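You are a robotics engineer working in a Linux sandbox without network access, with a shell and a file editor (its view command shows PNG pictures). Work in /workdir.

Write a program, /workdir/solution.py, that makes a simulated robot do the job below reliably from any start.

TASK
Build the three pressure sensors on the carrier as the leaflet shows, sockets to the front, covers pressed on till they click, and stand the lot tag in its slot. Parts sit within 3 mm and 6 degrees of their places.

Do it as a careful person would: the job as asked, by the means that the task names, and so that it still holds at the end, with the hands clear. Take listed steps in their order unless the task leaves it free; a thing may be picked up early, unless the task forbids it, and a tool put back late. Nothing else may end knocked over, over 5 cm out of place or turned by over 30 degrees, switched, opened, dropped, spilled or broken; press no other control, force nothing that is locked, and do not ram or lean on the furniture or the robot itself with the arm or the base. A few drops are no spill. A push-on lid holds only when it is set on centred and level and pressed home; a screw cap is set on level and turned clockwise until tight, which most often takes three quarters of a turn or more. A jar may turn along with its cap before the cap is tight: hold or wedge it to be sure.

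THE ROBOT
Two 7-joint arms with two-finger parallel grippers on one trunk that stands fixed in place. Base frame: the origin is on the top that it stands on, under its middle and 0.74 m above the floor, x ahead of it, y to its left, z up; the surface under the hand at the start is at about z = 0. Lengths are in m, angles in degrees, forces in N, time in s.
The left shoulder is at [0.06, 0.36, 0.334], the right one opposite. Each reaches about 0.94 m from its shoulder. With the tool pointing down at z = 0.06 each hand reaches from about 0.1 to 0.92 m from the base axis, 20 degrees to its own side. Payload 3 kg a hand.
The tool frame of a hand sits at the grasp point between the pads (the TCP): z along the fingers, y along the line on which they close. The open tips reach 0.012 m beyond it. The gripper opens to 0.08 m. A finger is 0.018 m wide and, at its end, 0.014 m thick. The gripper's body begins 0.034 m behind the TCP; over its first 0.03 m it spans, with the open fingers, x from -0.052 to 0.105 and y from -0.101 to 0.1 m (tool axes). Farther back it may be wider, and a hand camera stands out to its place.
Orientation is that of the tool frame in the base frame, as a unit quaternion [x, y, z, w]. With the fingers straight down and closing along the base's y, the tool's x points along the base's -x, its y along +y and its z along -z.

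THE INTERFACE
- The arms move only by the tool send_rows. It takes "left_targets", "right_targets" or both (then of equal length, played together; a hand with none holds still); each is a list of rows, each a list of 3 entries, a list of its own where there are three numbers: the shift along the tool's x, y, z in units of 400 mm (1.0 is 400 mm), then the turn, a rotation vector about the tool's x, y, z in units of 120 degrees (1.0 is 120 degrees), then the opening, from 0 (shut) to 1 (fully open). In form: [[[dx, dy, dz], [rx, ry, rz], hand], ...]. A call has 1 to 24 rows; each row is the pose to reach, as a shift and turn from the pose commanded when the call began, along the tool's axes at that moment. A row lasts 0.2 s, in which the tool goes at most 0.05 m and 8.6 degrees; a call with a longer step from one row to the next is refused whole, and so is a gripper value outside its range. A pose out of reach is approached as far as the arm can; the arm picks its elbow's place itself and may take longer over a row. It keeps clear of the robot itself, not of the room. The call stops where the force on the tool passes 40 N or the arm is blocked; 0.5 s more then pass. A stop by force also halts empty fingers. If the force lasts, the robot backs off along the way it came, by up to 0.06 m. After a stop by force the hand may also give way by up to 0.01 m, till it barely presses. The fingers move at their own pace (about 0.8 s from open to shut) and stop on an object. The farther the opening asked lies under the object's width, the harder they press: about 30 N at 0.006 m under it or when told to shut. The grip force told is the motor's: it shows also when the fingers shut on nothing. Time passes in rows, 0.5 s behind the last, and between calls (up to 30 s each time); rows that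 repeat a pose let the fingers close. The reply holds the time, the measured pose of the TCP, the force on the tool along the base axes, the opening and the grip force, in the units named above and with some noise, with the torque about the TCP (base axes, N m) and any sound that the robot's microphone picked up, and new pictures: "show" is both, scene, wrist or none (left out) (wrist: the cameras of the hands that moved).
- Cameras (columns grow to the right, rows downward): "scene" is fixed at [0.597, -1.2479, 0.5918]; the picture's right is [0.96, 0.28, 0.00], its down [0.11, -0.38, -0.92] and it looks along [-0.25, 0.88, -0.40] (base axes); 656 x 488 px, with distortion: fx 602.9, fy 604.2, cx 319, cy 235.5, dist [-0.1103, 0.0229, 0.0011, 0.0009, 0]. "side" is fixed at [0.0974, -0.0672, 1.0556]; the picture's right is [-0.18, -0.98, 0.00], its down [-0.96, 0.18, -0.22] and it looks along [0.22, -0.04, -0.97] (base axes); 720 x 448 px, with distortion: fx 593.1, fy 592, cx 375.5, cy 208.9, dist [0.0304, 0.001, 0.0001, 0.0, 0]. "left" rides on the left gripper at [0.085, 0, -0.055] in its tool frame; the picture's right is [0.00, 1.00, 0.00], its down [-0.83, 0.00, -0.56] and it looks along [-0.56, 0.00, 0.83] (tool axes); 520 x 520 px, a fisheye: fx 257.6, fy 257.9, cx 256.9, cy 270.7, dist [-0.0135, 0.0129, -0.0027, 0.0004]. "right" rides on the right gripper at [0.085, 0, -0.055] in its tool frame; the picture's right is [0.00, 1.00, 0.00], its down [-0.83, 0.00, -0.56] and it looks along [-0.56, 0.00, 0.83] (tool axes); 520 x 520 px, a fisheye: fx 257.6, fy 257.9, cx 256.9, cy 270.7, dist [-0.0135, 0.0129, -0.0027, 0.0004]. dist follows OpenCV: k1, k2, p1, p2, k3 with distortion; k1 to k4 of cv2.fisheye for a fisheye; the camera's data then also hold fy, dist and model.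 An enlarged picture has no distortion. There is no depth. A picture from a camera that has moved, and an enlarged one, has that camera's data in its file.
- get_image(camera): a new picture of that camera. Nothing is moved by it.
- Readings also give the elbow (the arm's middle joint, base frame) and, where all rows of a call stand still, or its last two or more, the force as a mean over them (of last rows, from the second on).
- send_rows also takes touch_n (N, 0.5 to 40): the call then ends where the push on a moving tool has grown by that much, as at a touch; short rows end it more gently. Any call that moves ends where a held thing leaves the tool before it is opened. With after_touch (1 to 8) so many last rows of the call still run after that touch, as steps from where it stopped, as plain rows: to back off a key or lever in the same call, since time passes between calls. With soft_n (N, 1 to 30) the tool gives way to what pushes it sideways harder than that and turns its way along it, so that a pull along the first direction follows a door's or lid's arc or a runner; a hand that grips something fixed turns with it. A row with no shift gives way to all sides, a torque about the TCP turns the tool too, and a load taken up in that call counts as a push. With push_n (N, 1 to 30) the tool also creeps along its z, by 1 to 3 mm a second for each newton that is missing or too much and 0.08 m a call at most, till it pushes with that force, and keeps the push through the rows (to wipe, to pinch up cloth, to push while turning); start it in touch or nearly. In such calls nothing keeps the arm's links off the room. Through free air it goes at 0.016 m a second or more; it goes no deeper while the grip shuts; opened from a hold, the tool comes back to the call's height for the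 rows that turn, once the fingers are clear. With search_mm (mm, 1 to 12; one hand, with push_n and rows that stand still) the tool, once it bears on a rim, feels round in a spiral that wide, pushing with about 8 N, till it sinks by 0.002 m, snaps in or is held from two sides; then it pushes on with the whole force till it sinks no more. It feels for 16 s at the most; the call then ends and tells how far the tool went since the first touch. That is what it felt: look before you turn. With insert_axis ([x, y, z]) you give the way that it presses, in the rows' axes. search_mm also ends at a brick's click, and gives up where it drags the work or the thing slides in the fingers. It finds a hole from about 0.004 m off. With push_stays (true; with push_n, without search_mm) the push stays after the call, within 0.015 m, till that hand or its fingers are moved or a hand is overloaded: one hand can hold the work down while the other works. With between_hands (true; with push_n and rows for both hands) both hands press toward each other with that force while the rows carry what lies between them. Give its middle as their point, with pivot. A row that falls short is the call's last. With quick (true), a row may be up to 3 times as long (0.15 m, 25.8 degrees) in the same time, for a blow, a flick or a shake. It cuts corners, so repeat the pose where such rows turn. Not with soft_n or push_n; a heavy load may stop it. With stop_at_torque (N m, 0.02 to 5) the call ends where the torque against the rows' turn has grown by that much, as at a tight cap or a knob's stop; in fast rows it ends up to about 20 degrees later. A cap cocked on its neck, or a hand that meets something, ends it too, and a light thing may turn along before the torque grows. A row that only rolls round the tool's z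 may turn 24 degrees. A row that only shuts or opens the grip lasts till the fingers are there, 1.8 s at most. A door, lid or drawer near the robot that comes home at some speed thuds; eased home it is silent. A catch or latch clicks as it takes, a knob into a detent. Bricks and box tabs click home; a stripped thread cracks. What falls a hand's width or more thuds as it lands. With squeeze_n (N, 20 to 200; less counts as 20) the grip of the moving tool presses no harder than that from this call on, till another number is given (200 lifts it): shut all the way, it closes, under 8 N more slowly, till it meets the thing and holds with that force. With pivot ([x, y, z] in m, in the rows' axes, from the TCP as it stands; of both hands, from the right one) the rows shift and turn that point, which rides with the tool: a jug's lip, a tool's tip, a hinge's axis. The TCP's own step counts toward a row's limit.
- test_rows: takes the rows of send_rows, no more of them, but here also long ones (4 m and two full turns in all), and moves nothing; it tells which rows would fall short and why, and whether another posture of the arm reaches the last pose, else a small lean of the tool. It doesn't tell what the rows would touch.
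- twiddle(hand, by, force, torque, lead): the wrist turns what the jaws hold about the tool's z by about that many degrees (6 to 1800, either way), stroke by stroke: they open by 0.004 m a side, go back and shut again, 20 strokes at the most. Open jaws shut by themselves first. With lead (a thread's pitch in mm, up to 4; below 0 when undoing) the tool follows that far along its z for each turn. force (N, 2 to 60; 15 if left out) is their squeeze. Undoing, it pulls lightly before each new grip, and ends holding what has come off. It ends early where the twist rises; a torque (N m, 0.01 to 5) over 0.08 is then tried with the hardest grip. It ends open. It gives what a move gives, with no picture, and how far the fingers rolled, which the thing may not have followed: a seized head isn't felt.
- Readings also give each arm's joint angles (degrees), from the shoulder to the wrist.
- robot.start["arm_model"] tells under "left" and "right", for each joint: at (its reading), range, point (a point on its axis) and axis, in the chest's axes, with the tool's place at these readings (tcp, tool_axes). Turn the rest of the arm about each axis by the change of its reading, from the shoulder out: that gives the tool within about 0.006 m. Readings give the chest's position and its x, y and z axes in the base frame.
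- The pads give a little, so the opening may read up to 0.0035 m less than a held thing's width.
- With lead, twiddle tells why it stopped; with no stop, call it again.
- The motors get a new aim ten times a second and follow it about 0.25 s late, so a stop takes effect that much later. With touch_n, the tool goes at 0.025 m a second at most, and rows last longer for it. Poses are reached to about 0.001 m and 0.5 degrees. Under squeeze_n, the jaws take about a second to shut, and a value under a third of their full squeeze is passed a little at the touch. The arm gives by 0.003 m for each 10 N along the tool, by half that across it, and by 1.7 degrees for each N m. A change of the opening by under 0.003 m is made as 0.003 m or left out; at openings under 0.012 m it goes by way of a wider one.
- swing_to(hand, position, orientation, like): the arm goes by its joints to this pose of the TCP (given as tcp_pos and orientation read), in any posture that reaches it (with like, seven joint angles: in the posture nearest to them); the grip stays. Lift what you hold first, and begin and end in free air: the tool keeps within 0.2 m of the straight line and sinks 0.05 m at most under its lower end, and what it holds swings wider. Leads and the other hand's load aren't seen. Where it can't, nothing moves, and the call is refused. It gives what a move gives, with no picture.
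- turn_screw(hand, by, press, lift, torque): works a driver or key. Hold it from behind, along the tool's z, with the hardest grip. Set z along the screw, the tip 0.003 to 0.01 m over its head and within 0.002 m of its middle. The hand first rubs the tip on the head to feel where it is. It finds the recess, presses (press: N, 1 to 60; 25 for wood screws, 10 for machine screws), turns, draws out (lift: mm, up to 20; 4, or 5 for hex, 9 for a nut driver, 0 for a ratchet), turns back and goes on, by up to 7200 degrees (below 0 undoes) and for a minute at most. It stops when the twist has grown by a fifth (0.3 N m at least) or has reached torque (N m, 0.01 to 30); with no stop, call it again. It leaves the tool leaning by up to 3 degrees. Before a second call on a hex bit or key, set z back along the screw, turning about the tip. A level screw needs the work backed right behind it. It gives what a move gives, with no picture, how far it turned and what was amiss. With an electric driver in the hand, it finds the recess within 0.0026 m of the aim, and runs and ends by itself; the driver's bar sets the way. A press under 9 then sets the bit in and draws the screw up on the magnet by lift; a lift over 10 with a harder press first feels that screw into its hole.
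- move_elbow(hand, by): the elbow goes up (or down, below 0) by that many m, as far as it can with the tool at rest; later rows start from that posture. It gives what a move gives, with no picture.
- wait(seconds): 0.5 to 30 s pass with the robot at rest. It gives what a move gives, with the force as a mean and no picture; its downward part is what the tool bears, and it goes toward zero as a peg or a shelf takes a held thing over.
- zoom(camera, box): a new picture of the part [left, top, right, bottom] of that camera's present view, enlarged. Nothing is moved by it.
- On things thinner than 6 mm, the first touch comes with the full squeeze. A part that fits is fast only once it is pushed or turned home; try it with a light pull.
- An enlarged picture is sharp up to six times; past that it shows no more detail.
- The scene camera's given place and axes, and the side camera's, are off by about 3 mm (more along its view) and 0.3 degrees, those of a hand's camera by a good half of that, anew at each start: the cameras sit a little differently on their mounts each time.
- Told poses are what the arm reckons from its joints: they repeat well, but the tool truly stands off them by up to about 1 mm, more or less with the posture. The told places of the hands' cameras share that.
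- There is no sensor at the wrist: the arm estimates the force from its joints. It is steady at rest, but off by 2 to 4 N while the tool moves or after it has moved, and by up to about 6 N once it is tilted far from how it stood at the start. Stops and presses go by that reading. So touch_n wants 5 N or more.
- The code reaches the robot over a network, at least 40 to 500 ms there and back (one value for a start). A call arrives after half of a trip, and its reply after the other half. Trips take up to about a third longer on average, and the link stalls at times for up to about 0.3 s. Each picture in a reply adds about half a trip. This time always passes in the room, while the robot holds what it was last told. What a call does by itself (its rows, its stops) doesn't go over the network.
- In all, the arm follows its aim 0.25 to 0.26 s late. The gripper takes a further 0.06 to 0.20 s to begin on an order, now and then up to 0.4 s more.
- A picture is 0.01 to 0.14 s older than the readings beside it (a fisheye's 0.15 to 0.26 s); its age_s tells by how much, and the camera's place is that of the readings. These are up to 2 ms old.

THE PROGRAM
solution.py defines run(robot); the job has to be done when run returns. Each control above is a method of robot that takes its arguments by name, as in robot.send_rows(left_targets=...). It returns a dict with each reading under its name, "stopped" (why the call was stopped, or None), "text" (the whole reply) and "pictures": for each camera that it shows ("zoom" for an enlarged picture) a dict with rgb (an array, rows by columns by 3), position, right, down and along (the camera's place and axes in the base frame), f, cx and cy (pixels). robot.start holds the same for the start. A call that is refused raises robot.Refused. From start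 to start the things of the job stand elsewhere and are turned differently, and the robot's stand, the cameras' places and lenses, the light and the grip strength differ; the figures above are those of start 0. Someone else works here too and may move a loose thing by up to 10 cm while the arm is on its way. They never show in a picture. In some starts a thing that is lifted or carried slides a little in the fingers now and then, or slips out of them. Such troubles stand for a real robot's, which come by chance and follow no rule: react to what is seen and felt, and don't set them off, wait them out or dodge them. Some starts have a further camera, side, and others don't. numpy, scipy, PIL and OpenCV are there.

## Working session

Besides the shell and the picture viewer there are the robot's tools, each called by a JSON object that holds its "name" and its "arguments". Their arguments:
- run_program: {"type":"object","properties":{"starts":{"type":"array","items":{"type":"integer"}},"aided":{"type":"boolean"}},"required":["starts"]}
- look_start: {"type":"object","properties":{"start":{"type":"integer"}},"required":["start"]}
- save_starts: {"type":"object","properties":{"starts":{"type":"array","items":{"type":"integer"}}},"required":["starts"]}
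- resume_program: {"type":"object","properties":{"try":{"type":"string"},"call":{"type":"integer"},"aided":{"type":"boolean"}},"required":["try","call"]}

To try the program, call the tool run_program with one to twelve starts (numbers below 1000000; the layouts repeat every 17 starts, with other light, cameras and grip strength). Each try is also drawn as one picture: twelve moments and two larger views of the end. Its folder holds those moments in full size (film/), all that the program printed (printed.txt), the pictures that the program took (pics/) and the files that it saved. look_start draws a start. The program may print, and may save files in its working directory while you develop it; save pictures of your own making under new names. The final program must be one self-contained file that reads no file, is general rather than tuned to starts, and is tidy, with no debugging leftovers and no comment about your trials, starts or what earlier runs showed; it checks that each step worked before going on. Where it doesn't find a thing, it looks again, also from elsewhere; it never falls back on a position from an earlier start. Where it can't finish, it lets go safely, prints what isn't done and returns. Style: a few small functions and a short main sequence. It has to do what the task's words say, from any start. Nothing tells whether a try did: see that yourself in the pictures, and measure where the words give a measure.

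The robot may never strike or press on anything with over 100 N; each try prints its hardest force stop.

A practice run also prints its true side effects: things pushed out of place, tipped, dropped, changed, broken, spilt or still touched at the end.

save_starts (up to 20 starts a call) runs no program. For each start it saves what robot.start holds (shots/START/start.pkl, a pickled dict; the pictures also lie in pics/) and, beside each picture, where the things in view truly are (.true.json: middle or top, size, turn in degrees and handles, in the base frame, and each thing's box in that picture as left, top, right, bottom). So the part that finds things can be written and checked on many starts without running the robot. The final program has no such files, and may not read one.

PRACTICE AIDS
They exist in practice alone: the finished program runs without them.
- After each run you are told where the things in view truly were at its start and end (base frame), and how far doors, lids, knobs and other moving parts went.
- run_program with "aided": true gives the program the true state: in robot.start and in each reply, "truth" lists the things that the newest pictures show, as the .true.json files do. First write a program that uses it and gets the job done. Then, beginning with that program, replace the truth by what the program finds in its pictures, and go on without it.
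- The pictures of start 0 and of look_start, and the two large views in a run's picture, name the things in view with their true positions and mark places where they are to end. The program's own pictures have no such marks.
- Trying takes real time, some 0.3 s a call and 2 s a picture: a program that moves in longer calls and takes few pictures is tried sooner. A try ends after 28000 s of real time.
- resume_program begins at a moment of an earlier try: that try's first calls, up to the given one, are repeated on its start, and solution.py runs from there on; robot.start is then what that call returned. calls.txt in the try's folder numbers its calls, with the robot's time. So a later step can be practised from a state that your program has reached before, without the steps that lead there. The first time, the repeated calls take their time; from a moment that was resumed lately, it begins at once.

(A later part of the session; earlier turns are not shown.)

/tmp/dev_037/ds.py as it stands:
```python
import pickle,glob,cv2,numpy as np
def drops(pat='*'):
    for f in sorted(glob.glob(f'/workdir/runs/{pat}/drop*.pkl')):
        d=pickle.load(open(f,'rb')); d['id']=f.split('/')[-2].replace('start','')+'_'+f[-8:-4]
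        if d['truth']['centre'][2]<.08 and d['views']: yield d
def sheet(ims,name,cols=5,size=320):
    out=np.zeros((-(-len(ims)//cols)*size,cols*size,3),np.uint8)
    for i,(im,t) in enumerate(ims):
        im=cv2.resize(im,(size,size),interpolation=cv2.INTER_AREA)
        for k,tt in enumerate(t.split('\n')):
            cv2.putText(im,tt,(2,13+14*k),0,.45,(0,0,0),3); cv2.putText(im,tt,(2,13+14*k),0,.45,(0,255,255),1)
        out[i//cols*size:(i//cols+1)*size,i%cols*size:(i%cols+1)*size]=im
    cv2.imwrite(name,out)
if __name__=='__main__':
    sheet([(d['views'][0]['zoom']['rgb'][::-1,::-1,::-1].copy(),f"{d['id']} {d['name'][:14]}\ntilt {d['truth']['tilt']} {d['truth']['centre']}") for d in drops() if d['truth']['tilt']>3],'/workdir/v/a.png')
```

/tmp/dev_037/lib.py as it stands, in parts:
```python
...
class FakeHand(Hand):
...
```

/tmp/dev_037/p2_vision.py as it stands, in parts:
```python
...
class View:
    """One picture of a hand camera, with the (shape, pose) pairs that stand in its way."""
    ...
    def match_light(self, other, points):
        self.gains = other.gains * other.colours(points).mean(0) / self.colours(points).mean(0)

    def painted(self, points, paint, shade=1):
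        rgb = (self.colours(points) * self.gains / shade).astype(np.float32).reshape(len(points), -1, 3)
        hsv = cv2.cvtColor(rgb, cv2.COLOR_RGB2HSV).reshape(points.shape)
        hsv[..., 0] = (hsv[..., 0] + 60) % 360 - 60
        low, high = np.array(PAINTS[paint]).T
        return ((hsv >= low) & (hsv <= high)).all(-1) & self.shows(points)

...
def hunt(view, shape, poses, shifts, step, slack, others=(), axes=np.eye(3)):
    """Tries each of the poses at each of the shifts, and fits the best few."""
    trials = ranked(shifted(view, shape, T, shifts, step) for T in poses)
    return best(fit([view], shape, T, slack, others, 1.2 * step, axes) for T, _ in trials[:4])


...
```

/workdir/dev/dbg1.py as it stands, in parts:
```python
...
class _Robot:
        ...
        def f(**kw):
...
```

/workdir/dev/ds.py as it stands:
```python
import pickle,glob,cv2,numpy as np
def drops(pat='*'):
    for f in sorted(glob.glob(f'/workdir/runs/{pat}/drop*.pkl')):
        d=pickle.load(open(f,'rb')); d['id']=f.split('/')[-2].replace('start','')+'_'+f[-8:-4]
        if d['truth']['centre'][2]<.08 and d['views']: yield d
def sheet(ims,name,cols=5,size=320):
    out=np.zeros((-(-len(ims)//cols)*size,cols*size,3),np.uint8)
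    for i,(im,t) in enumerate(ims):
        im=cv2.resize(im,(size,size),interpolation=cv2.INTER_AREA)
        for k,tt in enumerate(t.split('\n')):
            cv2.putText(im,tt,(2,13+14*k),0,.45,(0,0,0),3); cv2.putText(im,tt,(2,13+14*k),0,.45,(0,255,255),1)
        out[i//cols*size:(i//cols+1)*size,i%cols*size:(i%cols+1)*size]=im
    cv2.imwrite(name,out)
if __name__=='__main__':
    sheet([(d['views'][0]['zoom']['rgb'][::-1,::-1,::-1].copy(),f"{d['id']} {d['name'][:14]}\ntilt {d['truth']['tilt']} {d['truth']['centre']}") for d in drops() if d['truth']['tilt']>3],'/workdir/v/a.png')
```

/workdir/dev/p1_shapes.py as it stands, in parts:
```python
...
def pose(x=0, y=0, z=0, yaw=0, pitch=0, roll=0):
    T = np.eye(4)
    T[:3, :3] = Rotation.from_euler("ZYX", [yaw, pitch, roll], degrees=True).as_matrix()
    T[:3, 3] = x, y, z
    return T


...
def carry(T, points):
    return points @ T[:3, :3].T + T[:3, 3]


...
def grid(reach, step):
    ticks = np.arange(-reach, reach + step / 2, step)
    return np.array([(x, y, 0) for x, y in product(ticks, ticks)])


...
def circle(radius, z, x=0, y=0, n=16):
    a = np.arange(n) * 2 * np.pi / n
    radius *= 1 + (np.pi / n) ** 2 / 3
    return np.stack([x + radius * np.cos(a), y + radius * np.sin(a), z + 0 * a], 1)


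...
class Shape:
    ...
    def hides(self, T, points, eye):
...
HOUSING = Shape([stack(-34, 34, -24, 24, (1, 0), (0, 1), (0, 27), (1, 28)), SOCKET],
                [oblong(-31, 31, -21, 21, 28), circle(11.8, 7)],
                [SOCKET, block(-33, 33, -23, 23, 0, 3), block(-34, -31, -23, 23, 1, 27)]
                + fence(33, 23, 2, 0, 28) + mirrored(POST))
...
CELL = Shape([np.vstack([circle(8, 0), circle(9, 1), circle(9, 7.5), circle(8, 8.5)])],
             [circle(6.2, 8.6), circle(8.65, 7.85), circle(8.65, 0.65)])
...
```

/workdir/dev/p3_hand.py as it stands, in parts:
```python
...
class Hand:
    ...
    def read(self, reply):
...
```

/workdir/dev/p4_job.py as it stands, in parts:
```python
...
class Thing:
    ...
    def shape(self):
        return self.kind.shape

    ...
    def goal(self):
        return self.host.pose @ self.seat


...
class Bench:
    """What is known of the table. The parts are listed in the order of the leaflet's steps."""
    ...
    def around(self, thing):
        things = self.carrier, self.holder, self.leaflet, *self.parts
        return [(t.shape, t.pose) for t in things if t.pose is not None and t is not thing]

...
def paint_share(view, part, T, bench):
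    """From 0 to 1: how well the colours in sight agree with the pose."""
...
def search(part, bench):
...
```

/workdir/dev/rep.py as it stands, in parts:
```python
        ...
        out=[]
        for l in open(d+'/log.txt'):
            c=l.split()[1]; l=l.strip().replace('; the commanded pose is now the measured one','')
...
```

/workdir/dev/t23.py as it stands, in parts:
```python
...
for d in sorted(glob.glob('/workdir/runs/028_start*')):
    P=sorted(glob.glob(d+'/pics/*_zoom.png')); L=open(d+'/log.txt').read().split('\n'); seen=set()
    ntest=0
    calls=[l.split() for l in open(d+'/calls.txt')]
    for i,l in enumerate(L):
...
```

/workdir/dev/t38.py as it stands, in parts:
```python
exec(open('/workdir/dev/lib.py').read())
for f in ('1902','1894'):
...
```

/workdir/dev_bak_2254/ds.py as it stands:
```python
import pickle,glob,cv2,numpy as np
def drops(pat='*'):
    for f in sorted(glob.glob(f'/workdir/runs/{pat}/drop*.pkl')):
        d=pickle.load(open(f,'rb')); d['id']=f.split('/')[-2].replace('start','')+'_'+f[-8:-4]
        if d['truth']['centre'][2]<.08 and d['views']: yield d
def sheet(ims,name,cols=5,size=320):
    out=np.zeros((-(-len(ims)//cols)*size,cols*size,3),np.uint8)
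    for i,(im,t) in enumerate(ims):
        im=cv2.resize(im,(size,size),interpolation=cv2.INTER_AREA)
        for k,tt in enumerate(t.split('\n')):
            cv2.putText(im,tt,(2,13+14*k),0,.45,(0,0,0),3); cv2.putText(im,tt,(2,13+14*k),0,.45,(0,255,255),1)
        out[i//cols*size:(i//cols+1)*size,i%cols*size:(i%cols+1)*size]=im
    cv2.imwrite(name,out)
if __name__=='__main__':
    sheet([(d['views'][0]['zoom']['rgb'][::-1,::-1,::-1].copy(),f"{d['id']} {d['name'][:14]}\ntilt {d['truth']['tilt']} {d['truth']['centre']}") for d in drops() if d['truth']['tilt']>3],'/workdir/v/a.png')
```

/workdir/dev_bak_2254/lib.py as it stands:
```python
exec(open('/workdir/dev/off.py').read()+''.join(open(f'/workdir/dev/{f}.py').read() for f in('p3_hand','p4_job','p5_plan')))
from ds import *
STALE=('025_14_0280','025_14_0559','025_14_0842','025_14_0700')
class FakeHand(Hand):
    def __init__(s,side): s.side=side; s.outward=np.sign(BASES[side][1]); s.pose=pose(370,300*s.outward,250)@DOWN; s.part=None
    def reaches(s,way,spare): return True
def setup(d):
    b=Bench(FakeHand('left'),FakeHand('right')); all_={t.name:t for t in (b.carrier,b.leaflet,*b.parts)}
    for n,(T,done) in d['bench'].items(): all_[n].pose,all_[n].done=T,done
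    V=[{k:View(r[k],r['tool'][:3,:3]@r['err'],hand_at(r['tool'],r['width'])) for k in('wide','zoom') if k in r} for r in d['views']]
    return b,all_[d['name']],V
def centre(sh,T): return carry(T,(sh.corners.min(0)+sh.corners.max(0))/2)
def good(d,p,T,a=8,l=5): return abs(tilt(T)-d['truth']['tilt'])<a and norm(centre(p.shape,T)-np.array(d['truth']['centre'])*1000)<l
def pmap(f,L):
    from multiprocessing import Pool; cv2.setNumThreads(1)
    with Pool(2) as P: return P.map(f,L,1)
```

```bash
cd /workdir; cat runs/049_start50/pics/360_zoom.json | tr -d ' \n' | cut -c1-500; echo; cat runs/049_start50/pics/359_right.json | tr -d ' \n' | cut -c1-500; echo; cat > dev/seatset.py <<'E'
exec(open('/workdir/dev/lib.py').read())
import json,re,os
def pic(f):
    j=json.load(open(f[:-4]+'.json')); c={k:(np.array(v) if isinstance(v,list) else v) for k,v in j.items()}
    c['rgb']=cv2.imread(f)[...,::-1].copy(); return c
def seats(pat,kind):
    for d in sorted(glob.glob(f'/workdir/runs/{pat}')):
        if not os.path.exists(d+'/log.txt'): continue
        L=open(d+'/log.txt').read(); m=re.search(r'cal right \[(.*?)\]',L); ml=re.search(r'cal left \[(.*?)\]',L)
        if not m: continue
        calls=[int(l.split()[0]) for l in open(d+'/calls.txt') if l.split()[-1]=='zoom']; Z=sorted(glob.glob(d+'/pics/*_zoom.png'),key=lambda f:int(os.path.basename(f).split('_')[0]))
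        if len(calls)!=len(Z): print('mismatch',d,len(calls),len(Z)); continue
        for l in L.split('\n'):
            h=re.search(r'host(?: weak)? \[(.*?)\]',l)
            if h: H=pose(*np.array(h[1].split(),float))
            s=re.search(r'c(\d+) +(NOT )?SEATED (.*?) \[(.*?)\] (\S+) \| est-true \[(.*?)\] yaw (\S+) tilt (\d+)',l)
            if not s or kind not in s[3]: continue
            z=Z[calls.index(int(s[1]))]; n=int(os.path.basename(z).split('_')[0]); w=glob.glob(f'{d}/pics/{n-1:03}_[lr]*.png')[0]
            W=pic(w); R=np.array([W[k] for k in('right','down','along')]).T@np.array([(0,1,0),(-.829,0,-.559),(-.559,0,.829)])
            err=R@np.array((m if 'right' in w else ml)[1].split(),float)
            b=Bench(FakeHand('left'),FakeHand('right')); p=[t for t in b.parts if t.name==s[3]][0]; p.host.pose=H
            est=p.goal@pose(*np.array(s[4].split(),float)); true=carry(est,p.shape.middle)-np.array(s[6].split(),float)
            off=true-carry(p.goal,p.shape.middle)
            wide=View(W,err,[]); v=View(pic(z),err,[]); v.match_light(wide,carry(p.goal,p.shape.middle)+grid(30,3))
            yield dict(id=d.split('/')[-1].replace('start','')+'_'+s[1],said=not s[2],off=off,tilt=int(s[8]),view=v,part=p,bench=b,est=est,q=float(s[5]))
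E
cat > dev/t39.py <<'E'
exec(open('/workdir/dev/seatset.py').read())
R=[]
for c in seats('0[34]*','cell'):
    v,p,b=c['view'],c['part'],c['bench']
    poses = [pose(*shift) @ p.goal for shift in grid(1.2, 1.2)]
    T,q=hunt(v,CELL,poses,np.zeros((1,3)),1.2,(2,2,.1,2,2,.1),b.around(p))
    ring=carry(T,circle(7.3,8.5,n=24)); ring=ring[~HOUSING.hides(p.host.pose,ring,v.eye)]
    face=carry(T,circle(3.5,8.5)); 
    good=norm(c['off'])<3.3 and c['tilt']<5
    R.append((good,round(v.painted(ring,'brass').mean(),2),round(q,2),round(paint_share(v,p,T,b),2),len(ring),c['id'],p.host.paint,c['said'],c['off'].round().tolist(),c['tilt']))
G=sorted(r for r in R if r[0]); B=sorted((r for r in R if not r[0]),reverse=True)
print(len(G),len(B)); [print(r[1:]) for r in G[:12]]; print(); [print(r[1:]) for r in B[:14]]
E
python3 dev/t39.py 2>&1 | sed 's/np.float64//g'
```

```text
{"position":[0.2958,-0.5426,0.3195],"right":[-0.0007,1.0,0.0023],"down":[0.9132,-0.0003,0.4076],"along":[0.4076,0.0025,-0.9132],"f":945.8,"cx":415.7,"cy":187.3,"age_s":0.208}

{"position":[0.2958,-0.5425,0.3195],"right":[-0.0007,1.0,0.0024],"down":[0.9133,-0.0004,0.4075],"along":[0.4075,0.0025,-0.9133],"f":257.6,"cx":256.9,"cy":270.7,"fy":257.9,"dist":[-0.0135,0.0129,-0.0027,0.0004],"model":"fisheye","age_s":0.219}

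mismatch /workdir/runs/032_start2 6 0
Traceback (most recent call last):
  File "/workdir/dev/t39.py", line 3, in <module>
    for c in seats('0[34]*','cell'):
             ~~~~~^^^^^^^^^^^^^^^^^
  File "<string>", line 18, in seats
IndexError: list index out of range
```

```bash
cd /workdir; sed -i "s|w=glob.glob(f'{d}/pics/{n-1:03}_\[lr\]\*.png')\[0\]|w=glob.glob(f'{d}/pics/{n-1:03}_[lr]*.png')\n            if not w: continue\n            w=w[0]|" dev/seatset.py; sed -i "s|seats('0\[34\]\*','cell')|[*seats('03[5-9]*','cell'),*seats('04*','cell')]|" dev/t39.py; python3 dev/t39.py 2>&1 | sed 's/np.float64//g'
```

```text
120 33
((0.79), (0.45), 1, 24, '038_11_224', 'white', True, [-1.0, 0.0, -0.0], 0)
((0.96), (0.67), 1, 24, '046_5_218', 'white', True, [-0.0, -2.0, -0.0], 0)
((0.96), (0.71), 1, 24, '045_30_152', 'white', True, [0.0, -2.0, -0.0], 0)
((1.0), (0.56), 1, 24, '042_2_254', 'black', True, [0.0, -1.0, -0.0], 0)
((1.0), (0.57), 1, 24, '038_9_236', 'black', True, [0.0, -1.0, 0.0], 0)
((1.0), (0.57), 1, 24, '045_38_186', 'black', True, [-0.0, 1.0, 0.0], 0)
((1.0), (0.57), 1, 24, '046_6_340', 'black', True, [-1.0, -0.0, 0.0], 0)
((1.0), (0.57), 1, 24, '049_55_274', 'black', True, [1.0, -1.0, -0.0], 0)
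((1.0), (0.58), 1, 24, '037_10_465', 'black', True, [0.0, 0.0, -0.0], 0)
((1.0), (0.58), 1, 24, '045_41_176', 'black', True, [0.0, -1.0, 0.0], 0)
((1.0), (0.58), 1, 24, '049_43_300', 'black', True, [0.0, -0.0, -0.0], 0)
((1.0), (0.59), 1, 24, '037_11_1603', 'black', True, [-1.0, 2.0, 0.0], 0)

((1.0), (0.63), 1, 24, '049_48_177', 'black', True, [-0.0, -3.0, -2.0], 0)
((1.0), (0.4), (0.2), 24, '038_11_436', 'blue', False, [2.0, -0.0, 2.0], 169)
((1.0), (0.4), (0.2), 24, '038_11_292', 'blue', False, [2.0, -0.0, 2.0], 169)
((0.0), (0.52), (0.0), 24, '044_16_519', 'blue', False, [-18.0, -1.0, 2.0], 13)
((0.0), (0.51), (0.0), 24, '044_16_544', 'blue', False, [-17.0, -1.0, 2.0], 13)
((0.0), (0.5), (0.0), 24, '044_16_502', 'blue', False, [-18.0, -1.0, 2.0], 13)
((0.0), (0.5), (0.0), 24, '044_16_487', 'blue', False, [-20.0, -3.0, 5.0], 90)
((0.0), (0.5), (0.0), 24, '044_16_445', 'blue', False, [-20.0, -3.0, 5.0], 90)
((0.0), (0.5), (0.0), 24, '044_16_420', 'blue', False, [-20.0, -3.0, 5.0], 90)
((0.0), (0.5), (0.0), 24, '044_16_341', 'blue', False, [-17.0, -6.0, 5.0], 90)
((0.0), (0.5), (0.0), 24, '044_16_324', 'blue', False, [-16.0, -6.0, 5.0], 90)
((0.0), (0.49), (0.0), 24, '042_0_378', 'white', False, [15.0, 7.0, 5.0], 90)
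((0.0), (0.49), (0.0), 24, '042_0_330', 'white', False, [15.0, 7.0, 5.0], 90)
((0.0), (0.48), (0.0), 24, '044_16_527', 'blue', False, [-17.0, -1.0, 2.0], 13)
```

```bash
cd /workdir; cat >> dev/t39.py <<'E'
print([r[1:] for r in R if r[5].startswith('049_50')])
E
python3 dev/t39.py 2>&1 | sed 's/np.float64//g' | tail -1; ls runs/049_start50/pics/*zoom.png | wc -l; grep -c zoom runs/049_start50/calls.txt;  grep -E " c36[0-9] " runs/049_start50/log.txt | cut -c1-170
```

```text
[((1.0), (0.72), 1, 24, '049_50_289', 'white', True, [0.0, -1.0, 0.0], 0), ((1.0), (0.61), 1, 24, '049_50_337', 'black', True, [1.0, -1.0, -0.0], 0)]
53
53
793s c360  load [  0.5   0.5 -15.7 -90.   -0.1   0.8] 0.76 w 16.4 | est-true [-0.4 -0.6  1.3] yaw 105.0 tilt 0
793s c360  host [ 285.2 -194.8    8.7    0.2   -0.    -0.1] 0.9
798s c362     FELL cell of the blue housing [ 286. -195.   72.]
798s c362   ! lower it slipped out of the fingers
804s c368  host [ 285.1 -195.4    8.8    0.2   -0.    -0.1] 0.9
804s c368  SEATED cell of the blue housing [ 0.5 -1.9 -0.  -0.   1.3 -0.3] 0.53 | est-true [10.7  9.7 -1.5] yaw 178.0 tilt 16
```

```bash
cd /workdir; wc -l dev/p*.py; cat dev/p4_job.py
```

```text
  201 dev/p1_shapes.py
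  165 dev/p2_vision.py
  148 dev/p3_hand.py
  401 dev/p4_job.py
  490 dev/p5_plan.py
 1405 total


# ---------------------------------------------------------------- the things


def held(tips, x=0, yaw=0, lean=0):
    """The tool's pose in a part's frame, with the finger tips this high above the part's foot."""
    return pose(x, 0, tips + 12 * np.cos(np.radians(lean)) + 9 * np.sin(np.radians(abs(lean))), yaw, lean) @ DOWN


@dataclass(eq=False)
class Kind:
    shape: Shape
    painted: float = 1  # the least share of it that shows its paint
    crisp: float = 1  # the least share of its outline that shows when it is in its seat
    width: float = 0  # between the fingers, as it is set in
    entry: float = 0  # how high above its seat it may first touch something
    grips: tuple = ()  # those with which it can be set in, the best first
    places: tuple = ()  # in the holder
    turns: tuple = (0,)  # those about z that leave it the same
    shade: float = 1  # how bright it looks, for its paint


@dataclass(eq=False)
class Thing:
    name: str
    kind: Kind
    paint: str = None
    hand: Hand = None
    host: "Thing" = None
    seat: np.ndarray = None  # in the host's frame
    pose: np.ndarray = None  # where it was last seen
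    done: bool = False
    proof: float = 0.55  # how like it the picture from close by has to look
    tried: tuple = ()  # the tool's poses at which it was gripped

    @property
    def shape(self):
        return self.kind.shape

    @property
    def middle(self):
        return carry(self.pose, self.shape.middle)

    @property
    def goal(self):
        return self.host.pose @ self.seat


HOUSINGS = Kind(HOUSING, 0.65, 0.65, 48, 7, [held(11), *(held(10, 21, lean=lean) for lean in (15, 25, 35, 45))], shade=0.55)
CELLS = Kind(CELL, 0.4, 0.42, 18, 4, [held(4.2, yaw=90)], [pose(-58, y, 6) for y in (70, 0, -70)], range(-180, 180, 5))
BOARDS = Kind(BOARD, 0.45, 0.5, 14, 15, [held(4.5, yaw=90), held(4.5, yaw=-90)], [pose(23, y, 13) for y in (74, 0, -74)])
COVERS = Kind(COVER, 0.85, 0.62, 54.6, 7, [held(2), held(2, -12), held(2, -24), held(2, -24, lean=-10),
                                           *(held(1.5, 15, lean=lean) for lean in (20, 35))])
TAGS = Kind(TAG, 0.4, 0.75, 50, 10, [held(26, lean=lean) for lean in (0, 15, 25)], [pose(90, 0, 6)], (0, 180))


class Bench:
    """What is known of the table. The parts are listed in the order of the leaflet's steps."""

    def __init__(self, left, right):
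        self.hands = left, right
        self.carrier = Thing("carrier", Kind(CARRIER), "orange", left, pose=pose(), done=True)
        self.holder = Thing("holder", Kind(HOLDER), "white", right)
        self.leaflet = Thing("leaflet", Kind(LEAFLET))
        housings = [Thing(f"{paint} housing", HOUSINGS, paint, left, self.carrier, pose(0, y, PLATE))
                    for paint, y in zip(("white", "black", "blue"), NESTS)]
        cells = [Thing(f"cell of the {h.name}", CELLS, "brass", right, h, pose(z=3.5)) for h in housings]
        boards = [Thing(f"{paint} board", BOARDS, paint, right, h, pose(z=13))
                  for paint, h in zip(("red", "green", "yellow"), housings)]
        covers = [Thing(f"{h.paint} cover", COVERS, h.paint, left, h, pose(z=22.4)) for h in housings]
        tag = Thing("lot tag", TAGS, "yellow", right, self.carrier, pose(0, SLOT, PLATE, 90))
        self.parts = [*housings[::-1], *cells, *boards, *covers, tag]
        self.bare = np.zeros(TABLE_GRID.shape[:2], bool)

    @property
    def loose(self):
        return [part for part in self.parts if part.pose is not None and not part.done]

    def around(self, thing):
        things = self.carrier, self.holder, self.leaflet, *self.parts
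        return [(t.shape, t.pose) for t in things if t.pose is not None and t is not thing]

    def off_middle(self, points):
        """How far to the side of the table's middle the points lie. The carrier stands in that middle."""
        return abs(points[..., 1] - self.carrier.pose[1, 3])

    @property
    def workspace(self):
        off_feet = norm(abs(TABLE_GRID[..., :2]) - BASES["left"], axis=2) > 100
        return off_feet & (abs(TABLE_GRID[..., 0] - 360) < 320) & (self.off_middle(TABLE_GRID) < 590)

    def lookout(self, hand, y, height=250, lean=10):
        """The hand's place for looking down at y: over the table, and clear of where the other hand is parked."""
        middle = self.carrier.pose[1, 3] * hand.outward
        y = np.clip(y * hand.outward, max(middle - 440, -480) + 220, middle + 440) * hand.outward
        return pose(406 - 210 * np.sin(np.radians(lean)), y, height, pitch=lean) @ DOWN

    def park(self, hand):
        if not (hand.parked or hand.swing(self.lookout(hand, 480 * hand.outward, HIGH))):
            raise Trouble(f"the {hand.side} hand can't get out of the way")
        hand.parked = True

    def other(self, hand):
        return self.hands[hand is self.hands[0]]


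# ---------------------------------------------------------------- finding

SURE = 0.42  # an outline that fits better than this is taken for the thing
UNSEEN = "it is nowhere to be seen"


def look_from(hand, y, bench):
    bench.park(bench.other(hand))
    hand.swing(bench.lookout(hand, y))
    view = hand.look()
    bench.bare |= view.painted(TABLE_GRID, "table")
    return view


def locate(plate, places, bench):
    """Finds the carrier or the holder, looking from one place after the other, and gives the view that shows it."""
    for y in places:
        view = look_from(plate.hand, y, bench)
        for spot in patches(view.painted(TABLE_GRID + 10 * UP, plate.paint) & bench.workspace, 250)[:4]:
            poses = [pose(*spot, yaw) for yaw in range(-48, 49, 2)]
            T, quality = hunt(view, plate.shape, poses, grid(70, 3.5), 3.5, (10, 10, 1, 0.1, 0.1, 5))
            if quality > 0.48:
                plate.pose = raised(T, -T[2, 3])
                return view
    raise Trouble(f"the {plate.name} is nowhere to be seen")


def find_leaflet(views):
    trials = [hunt(view, LEAFLET, [pose(x, y, 0, yaw) for x in (470, 545) for yaw in range(-12, 13, 3)],
                   grid(40, 5), 5, (20, 20, 1, 0.1, 0.1, 5))[0] for view in views for y in range(-300, 301, 75)]
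    return max(trials, key=lambda T: sum(len(view.outline(LEAFLET, T)[0]) * fit([view], LEAFLET, T, [1] * 6)[1] for view in views))


def lookalikes(part, bench):
    """The known things whose paint could be taken for the part's."""
    paints = (part.paint, "yellow") if part.kind is CELLS else (part.paint,)
    return [t for t in bench.parts if t.paint in paints and t is not part and t.pose is not None]


def tinted(view, part, bench, points):
    """Which of the points show the part's paint, other than on a thing that is known."""
    mask = view.painted(points, part.paint, part.kind.shade)
    for thing in lookalikes(part, bench):
        mask[mask] = ~thing.shape.hides(thing.pose, 2 * points[mask] - view.eye, view.eye)
    return mask


def spots_like(view, part, bench):
    lift = (5 + part.shape.middle[2]) * UP
    return patches(tinted(view, part, bench, TABLE_GRID + lift) & bench.workspace, np.median(part.shape.size)) + lift


def cell_share(view, cell, T, share, bench):
    """How well the colours agree with a cell. On the table, its brass shows as such only where it mirrors the ceiling."""
    middle, rim = carry(T, CELL.middle), circle(1, 0, n=24)
    points = carry(T, np.vstack([9 * rim + CELL.middle, 7.6 * rim + 8.5 * UP, 5 * rim]))
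    normals, sight = np.vstack([rim, 0 * rim + UP, 0 * rim - UP]) @ T[:3, :3].T, unit(view.eye - middle)
    bright = points[(normals @ sight > 0.25) & (2 * normals @ sight * normals[:, 2] > sight[2] + 0.1)]
    share = max(share, min(1, 2 * tinted(view, cell, bench, bright).mean()) if len(bright) else 0.5)
    if sight @ T[:3, 2] > 0.35:
        return share * min(1, 1.2 - view.painted(carry(T, circle(3.5, 8.5)), cell.paint).mean())
    return share * max(0, 1 - 3 * tinted(view, cell, bench, middle + circle(15, 0)).mean())


def paint_share(view, part, T, bench):
    """From 0 to 1: how well the colours in sight agree with the pose."""
    points = carry(T, part.shape.skin)
    for shape, place in bench.around(part):
        points = points[~shape.hides(place, points, view.eye)]
    if not len(points):
        return 0
    share = min(1, view.painted(points, part.paint, part.kind.shade).mean() / part.kind.painted)
    return cell_share(view, part, T, share, bench) if part.kind is CELLS else share


def likeness(view, part, T, quality, bench):
    loose = [(t.shape, t.pose) for t in bench.loose if t is not part]
    in_sight = len(view.outline(part.shape, T, loose)[0]) / len(part.shape.outline(T, view.eye))
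    return quality * paint_share(view, part, T, bench) * min(1, in_sight / 0.7)


def find_on_table(view, part, bench):
    """The best place for the upright part on the table, and how like the part that looks."""
    shape, findings = part.shape, []
    for spot in spots_like(view, part, bench)[:6]:
        T, quality = hunt(view, shape, [pose(*spot[:2], 0, yaw) for yaw in range(-88, 89, 8)], grid(16, 2), 2, (10, 10, 0.1, 0.1, 0.1, 8))
        if not any(meet(shape, T, *other, -4) for other in bench.around(part)):
            findings.append((T, likeness(view, part, T, quality, bench)))
    return best(findings)


def find_in_holder(view, part, bench):
    """The free place in the holder that shows most of the part's paint, and how much."""
    places = [bench.holder.pose @ place for place in part.kind.places]
    free = [T for T in places if not any(t.pose is not None and is_near(t.pose, T, 1, 1) for t in bench.parts)]
    return best((T, paint_share(view, part, T, bench)) for T in free)


def survey(bench):
    """Looks over the whole table and notes where everything lies."""
    left, right = bench.hands
    locate(bench.carrier, (0, 200, -200), bench)
    calibrate(right, bench)
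    calibrate(left, bench)
    views = [look_from(left, 0, bench), look_from(left, 350, bench), locate(bench.holder, (-370, -200, -500), bench)]
    bench.leaflet.pose = find_leaflet(views)
    for part in bench.parts:
        if part.kind.places:
            T, sureness = find_in_holder(views[2], part, bench)
        else:
            T, sureness = best(find_on_table(view, part, bench) for view in views[:2])
        part.pose = T if sureness > (0.25 if part.kind is CELLS else SURE) else None
    for part in bench.parts:
        if part.pose is None:
            with suppress(Trouble):
                search(part, bench)


def calibrate(hand, bench):
    """Finds how far the camera is off its given place, by looking at the carrier from two sides."""
    carrier, rows, seen = bench.carrier, [], []
    bench.park(bench.other(hand))
    for yaw in (0, -90 * hand.outward):
        hand.travel(carrier.pose @ pose(z=80, yaw=yaw) @ DOWN)
        T, quality = hunt(hand.look(), CARRIER, [carrier.pose], grid(8, 2), 2, (5, 5, 5, 0.05, 0.05, 2), bench.around(carrier))
        if quality < SURE:
            raise Trouble("the carrier is not where it was seen")
        rows.append(np.hstack([np.eye(3)[:, :2], -hand.pose[:3, :3]]))
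        seen.append(T[:3, 3])
    solution = np.linalg.lstsq(np.vstack(rows), np.hstack(seen), rcond=None)[0]
    hand.camera_error = hand.camera_error + solution[2:]
    carrier.pose = pose(*np.append(solution[:2], 0) - T[:3, 3]) @ T


def face_up(T):
    axis = abs(T[2, :3]).argmax()
    return axis, np.sign(T[2, axis])


def laid_flat(shape, T):
    axis, sign = face_up(T)
    up = UP - T[2, 2] * T[:3, 2] if shape is CELL and axis < 2 else sign * T[:3, axis]
    return about(carry(T, shape.middle), rotation(up, UP)) @ T


def is_flat(shape, T):
    return is_near(T, laid_flat(shape, T), 9, 1)


def print_up(views, T):
    """The tag's outline is the same either way up; its print lies in its upper half."""
    flipped, word = T @ about(TAG.middle, (180, 0, 0)), grid(3.5, 0.5)[:, [2, 0, 1]] * (1, 3, 1) + (0, 0, 31.5)
    if tilt(T) < 35 or tilt(T) > 145:
        return min(T, flipped, key=tilt)
    return max(T, flipped, key=lambda U: sum(view.colours(carry(U, word))[:, 0].std() for view in views))


def merit(views, part, T, bench):
    """How much of the pictures a pose explains, and whether the part could lie like that."""
    shape, others, seen = part.shape, bench.around(part), 0
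    if any(t.kind is part.kind and norm(t.middle - carry(T, shape.middle)) < 6.5 for t in lookalikes(part, bench)):
        return 0
    for view in views:
        U, quality = fit([view], shape, T, (1, 1, 0.01, 0.01, 0.01, 0.5), others, 1.5)
        rays = view.outline(shape, U, others)[0] - view.eye
        length = (norm(np.cross(rays[:, 0], rays[:, 1]), axis=1) / norm(rays[:, 0], axis=1)).sum()
        agrees = np.exp(-(norm(U[:3, 3] - T[:3, 3]) / 3.5) ** 2)
        seen += length / (4 * np.sort(shape.size)[1:].sum()) * (quality - 0.3) * agrees
    stands = shape.lowest(T) < 3 and (shape is BOARD or is_flat(shape, T) or shape is TAG and tilt(T) < 8)
    rests = stands or any(meet(shape, T, *other, 3.5) for other in others)
    possible = 1 if rests and not any(meet(shape, T, *other, -2.5) for other in others) else 0.25
    return seen * np.mean([paint_share(view, part, T, bench) for view in views]) * possible


def settled(views, part, T, tipping, bench):
    """The pose near T that fits both views, and its merit."""
    shape, others, reach = part.shape, bench.around(part), 1.5 if part.kind is CELLS else 4
    T, _ = fit(views[:1], shape, T, (10, 10, 3, tipping, tipping, 15), reach=reach)
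    T, _ = shifted(views[1], shape, T, np.outer(range(-15, 40), unit(views[0].eye - carry(T, shape.middle))), 1)
    T, _ = fit(views, shape, T, (10, 10, 10, tipping, tipping, 15), others, reach)
    if shape.lowest(T) < 3:
        T, _ = fit(views, shape, raised(T, -shape.lowest(T)), (3, 3, 0.01, tipping / 5, tipping / 5, 3), others)
    return T, merit(views, part, T, bench) * (1.25 if is_flat(shape, T) else 0.9)


def recognise(views, part, spot, bench):
    """The part's pose near the spot, however it lies, from two enlarged views."""
    shape = part.shape
    poses = guesses(views[0], shape, spot, lambda points: tinted(views[0], part, bench, points))
    poses = [T for k, T in enumerate(poses) if k < 10 or sum(face_up(U) == face_up(T) for U in poses[:k]) < 3]
    poses += [T @ about(shape.middle, turn) for T in poses[:3] for turn in 180 * np.eye(3)]
    findings = ranked(settled(views, part, T, 15, bench) for T in poses)
    poses = [laid_flat(shape, T) for T in poses + [T for T, _ in findings[:3]]]
    if shape is CELL:
        poses += [pose(*carry(poses[-3], CELL.middle), yaw, 90) @ pose(*-CELL.middle) for yaw in range(0, 360, 20)]
    T, worth = best(findings + [settled(views, part, T, 0.01, bench) for T in poses])
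    if shape is BOARD and part.pose is not None:
        T = min(T, T @ pose(yaw=180), key=lambda U: norm(turn_between(U, part.pose)))
    if shape is CELL:
        T = T @ pose(yaw=np.degrees(np.arctan2(T[0, 1], T[0, 0])))
    return print_up(views, T) if shape is TAG else T, worth


def examine(part, spot, bench):
    """Looks at the spot from two sides."""
    hand, views = part.hand, []
    y = bench.lookout(hand, spot[1] + 90 * hand.outward)[1, 3]
    y = bench.lookout(hand, y - 180 * hand.outward)[1, 3]
    for side in (0, 180):
        hand.travel(bench.lookout(hand, y + side * hand.outward, lean=np.clip((370 - spot[0]) / 6, 10, 35)))
        views.append(hand.look_at(spot, 90))
    for thing in bench.loose + [bench.holder]:
        if thing is not part and norm(thing.middle - spot) < 60 + thing.shape.size.max() / 2:
            T, quality = fit(views, thing.shape, thing.pose, (3, 3, 0.1, 0.1, 0.1, 2), bench.around(thing), 4)
            thing.pose = T if quality > 0.55 else thing.pose
    return recognise(views[::-1], part, spot, bench)


def likely_spots(part, bench):
    """Where the part may be: near where it was last seen, then all over the table. Looks round as far as is needed."""
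    hand = part.hand
    last = [] if part.pose is None else [np.append(part.middle[:2], carry(part.goal, part.shape.middle)[2])]
    for y in [spot[1] for spot in last] + [y * hand.outward for y in (150, 450, -200)]:
        spots = list(spots_like(look_from(hand, y, bench), part, bench))
        near = [spot for spot in spots[:12] if last and norm(spot - last[0]) < 70]
        yield from near[:2] + last + spots[:6] + [t.middle for t in lookalikes(part, bench) if t.kind is not CELLS]


def search(part, bench):
    seen, findings = [], []
    for spot in likely_spots(part, bench):
        if all(norm(spot - other) > 22 for other in seen):
            seen.append(spot)
            findings.append(examine(part, spot, bench))
            if findings[-1][1] > (0.2 if part.kind is CELLS else 0.42):
                break
    T, worth = best(findings)
    if worth < 0.15:
        raise Trouble(UNSEEN)
    found_twice = worth > 0.4 and part.pose is not None and norm(carry(T, part.shape.middle) - part.middle) < 4
    part.pose, part.proof = T, 0 if found_twice else 0.33


def sight(part, bench):
    """Measures the part anew from close by."""
    view, upright = part.hand.look(), abs(part.pose[2, 2])
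    spin = 0.01 if part.kind is CELLS and upright > 0.7 else 8
    tipping = 0.01 if is_flat(part.shape, part.pose) and not (part.kind is TAGS and upright > 0.7) else 2
    poses = [about(part.middle, yaw * UP) @ part.pose for yaw in (-spin, 0, spin)]
    T, quality = hunt(view, part.shape, poses, grid(12, 2), 2, (10, 10, 0.2, tipping, tipping, spin), bench.around(part))
    alike = likeness(view, part, T, quality, bench) / (0.7 if part.kind is CELLS else 1)
    if alike < part.proof:
        raise Trouble("it is not where it was seen")
    if alike > 0.33:
        part.pose = T


def sight_host(view, part, T, bench):
    """Measures anew where the part is to go, with the part at T. Tells whether its host is still there."""
    host = part.host
    others = [(part.shape, T)] + [other for other in bench.around(host) if other[1] is not part.pose]
    if len(view.outline(host.shape, host.pose, others)[0]) < 12:
        return True
    found, quality = fit([view], host.shape, host.pose, (3, 3, 1, 0.05, 0.05, 1), others, 1.8)
    if quality > 0.35:
        host.pose = found
    return quality > 0.35


def sight_load(view, part):
    """Measures how the part lies between the fingers, where it may have slid."""
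    hand, findings = part.hand, []
    along_sight = (hand.pose @ pose(pitch=-50))[:3, :3]
    slack = (3, 1, 0.1, 0.1, 1, 0.1) if part.kind is CELLS else (5, 1, 5, 0.5, 8, 0.5)
    for x, z, pitch in sorted(product(range(-9, 10, 3), range(-9, 10, 3), (-16, -8, 0, 8, 16)), key=norm):
        findings.append(fit([view], part.shape, hand.pose @ pose(x, 0, z, pitch=pitch) @ hand.load, slack, axes=along_sight))
        if findings[-1][1] > 0.7 or findings[0][1] > 0.6:
            break
    T, quality = best(findings)
    if quality < 0.55:
        raise Trouble("it can't be made out between the fingers")
    part.pose, hand.load = T, inv(hand.pose) @ T


def is_seated(part, bench):
    view = part.hand.look_at(carry(part.goal, part.shape.middle))
    sight_host(view, part, part.goal, bench)
    slack = (2, 2, 0.1, 2, 2, 0.1) if part.kind is CELLS else (2, 2, 2, 2, 2, 2)
    poses = [pose(*shift) @ part.goal for shift in grid(1.2, 1.2)]
    T, quality = hunt(view, part.shape, poses, np.zeros((1, 3)), 1.2, slack, bench.around(part))
    if quality < part.kind.crisp or paint_share(view, part, T, bench) < 0.4 or not is_near(T, part.goal, 2.2, 4):
        return False
    part.pose = T
    return True
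```

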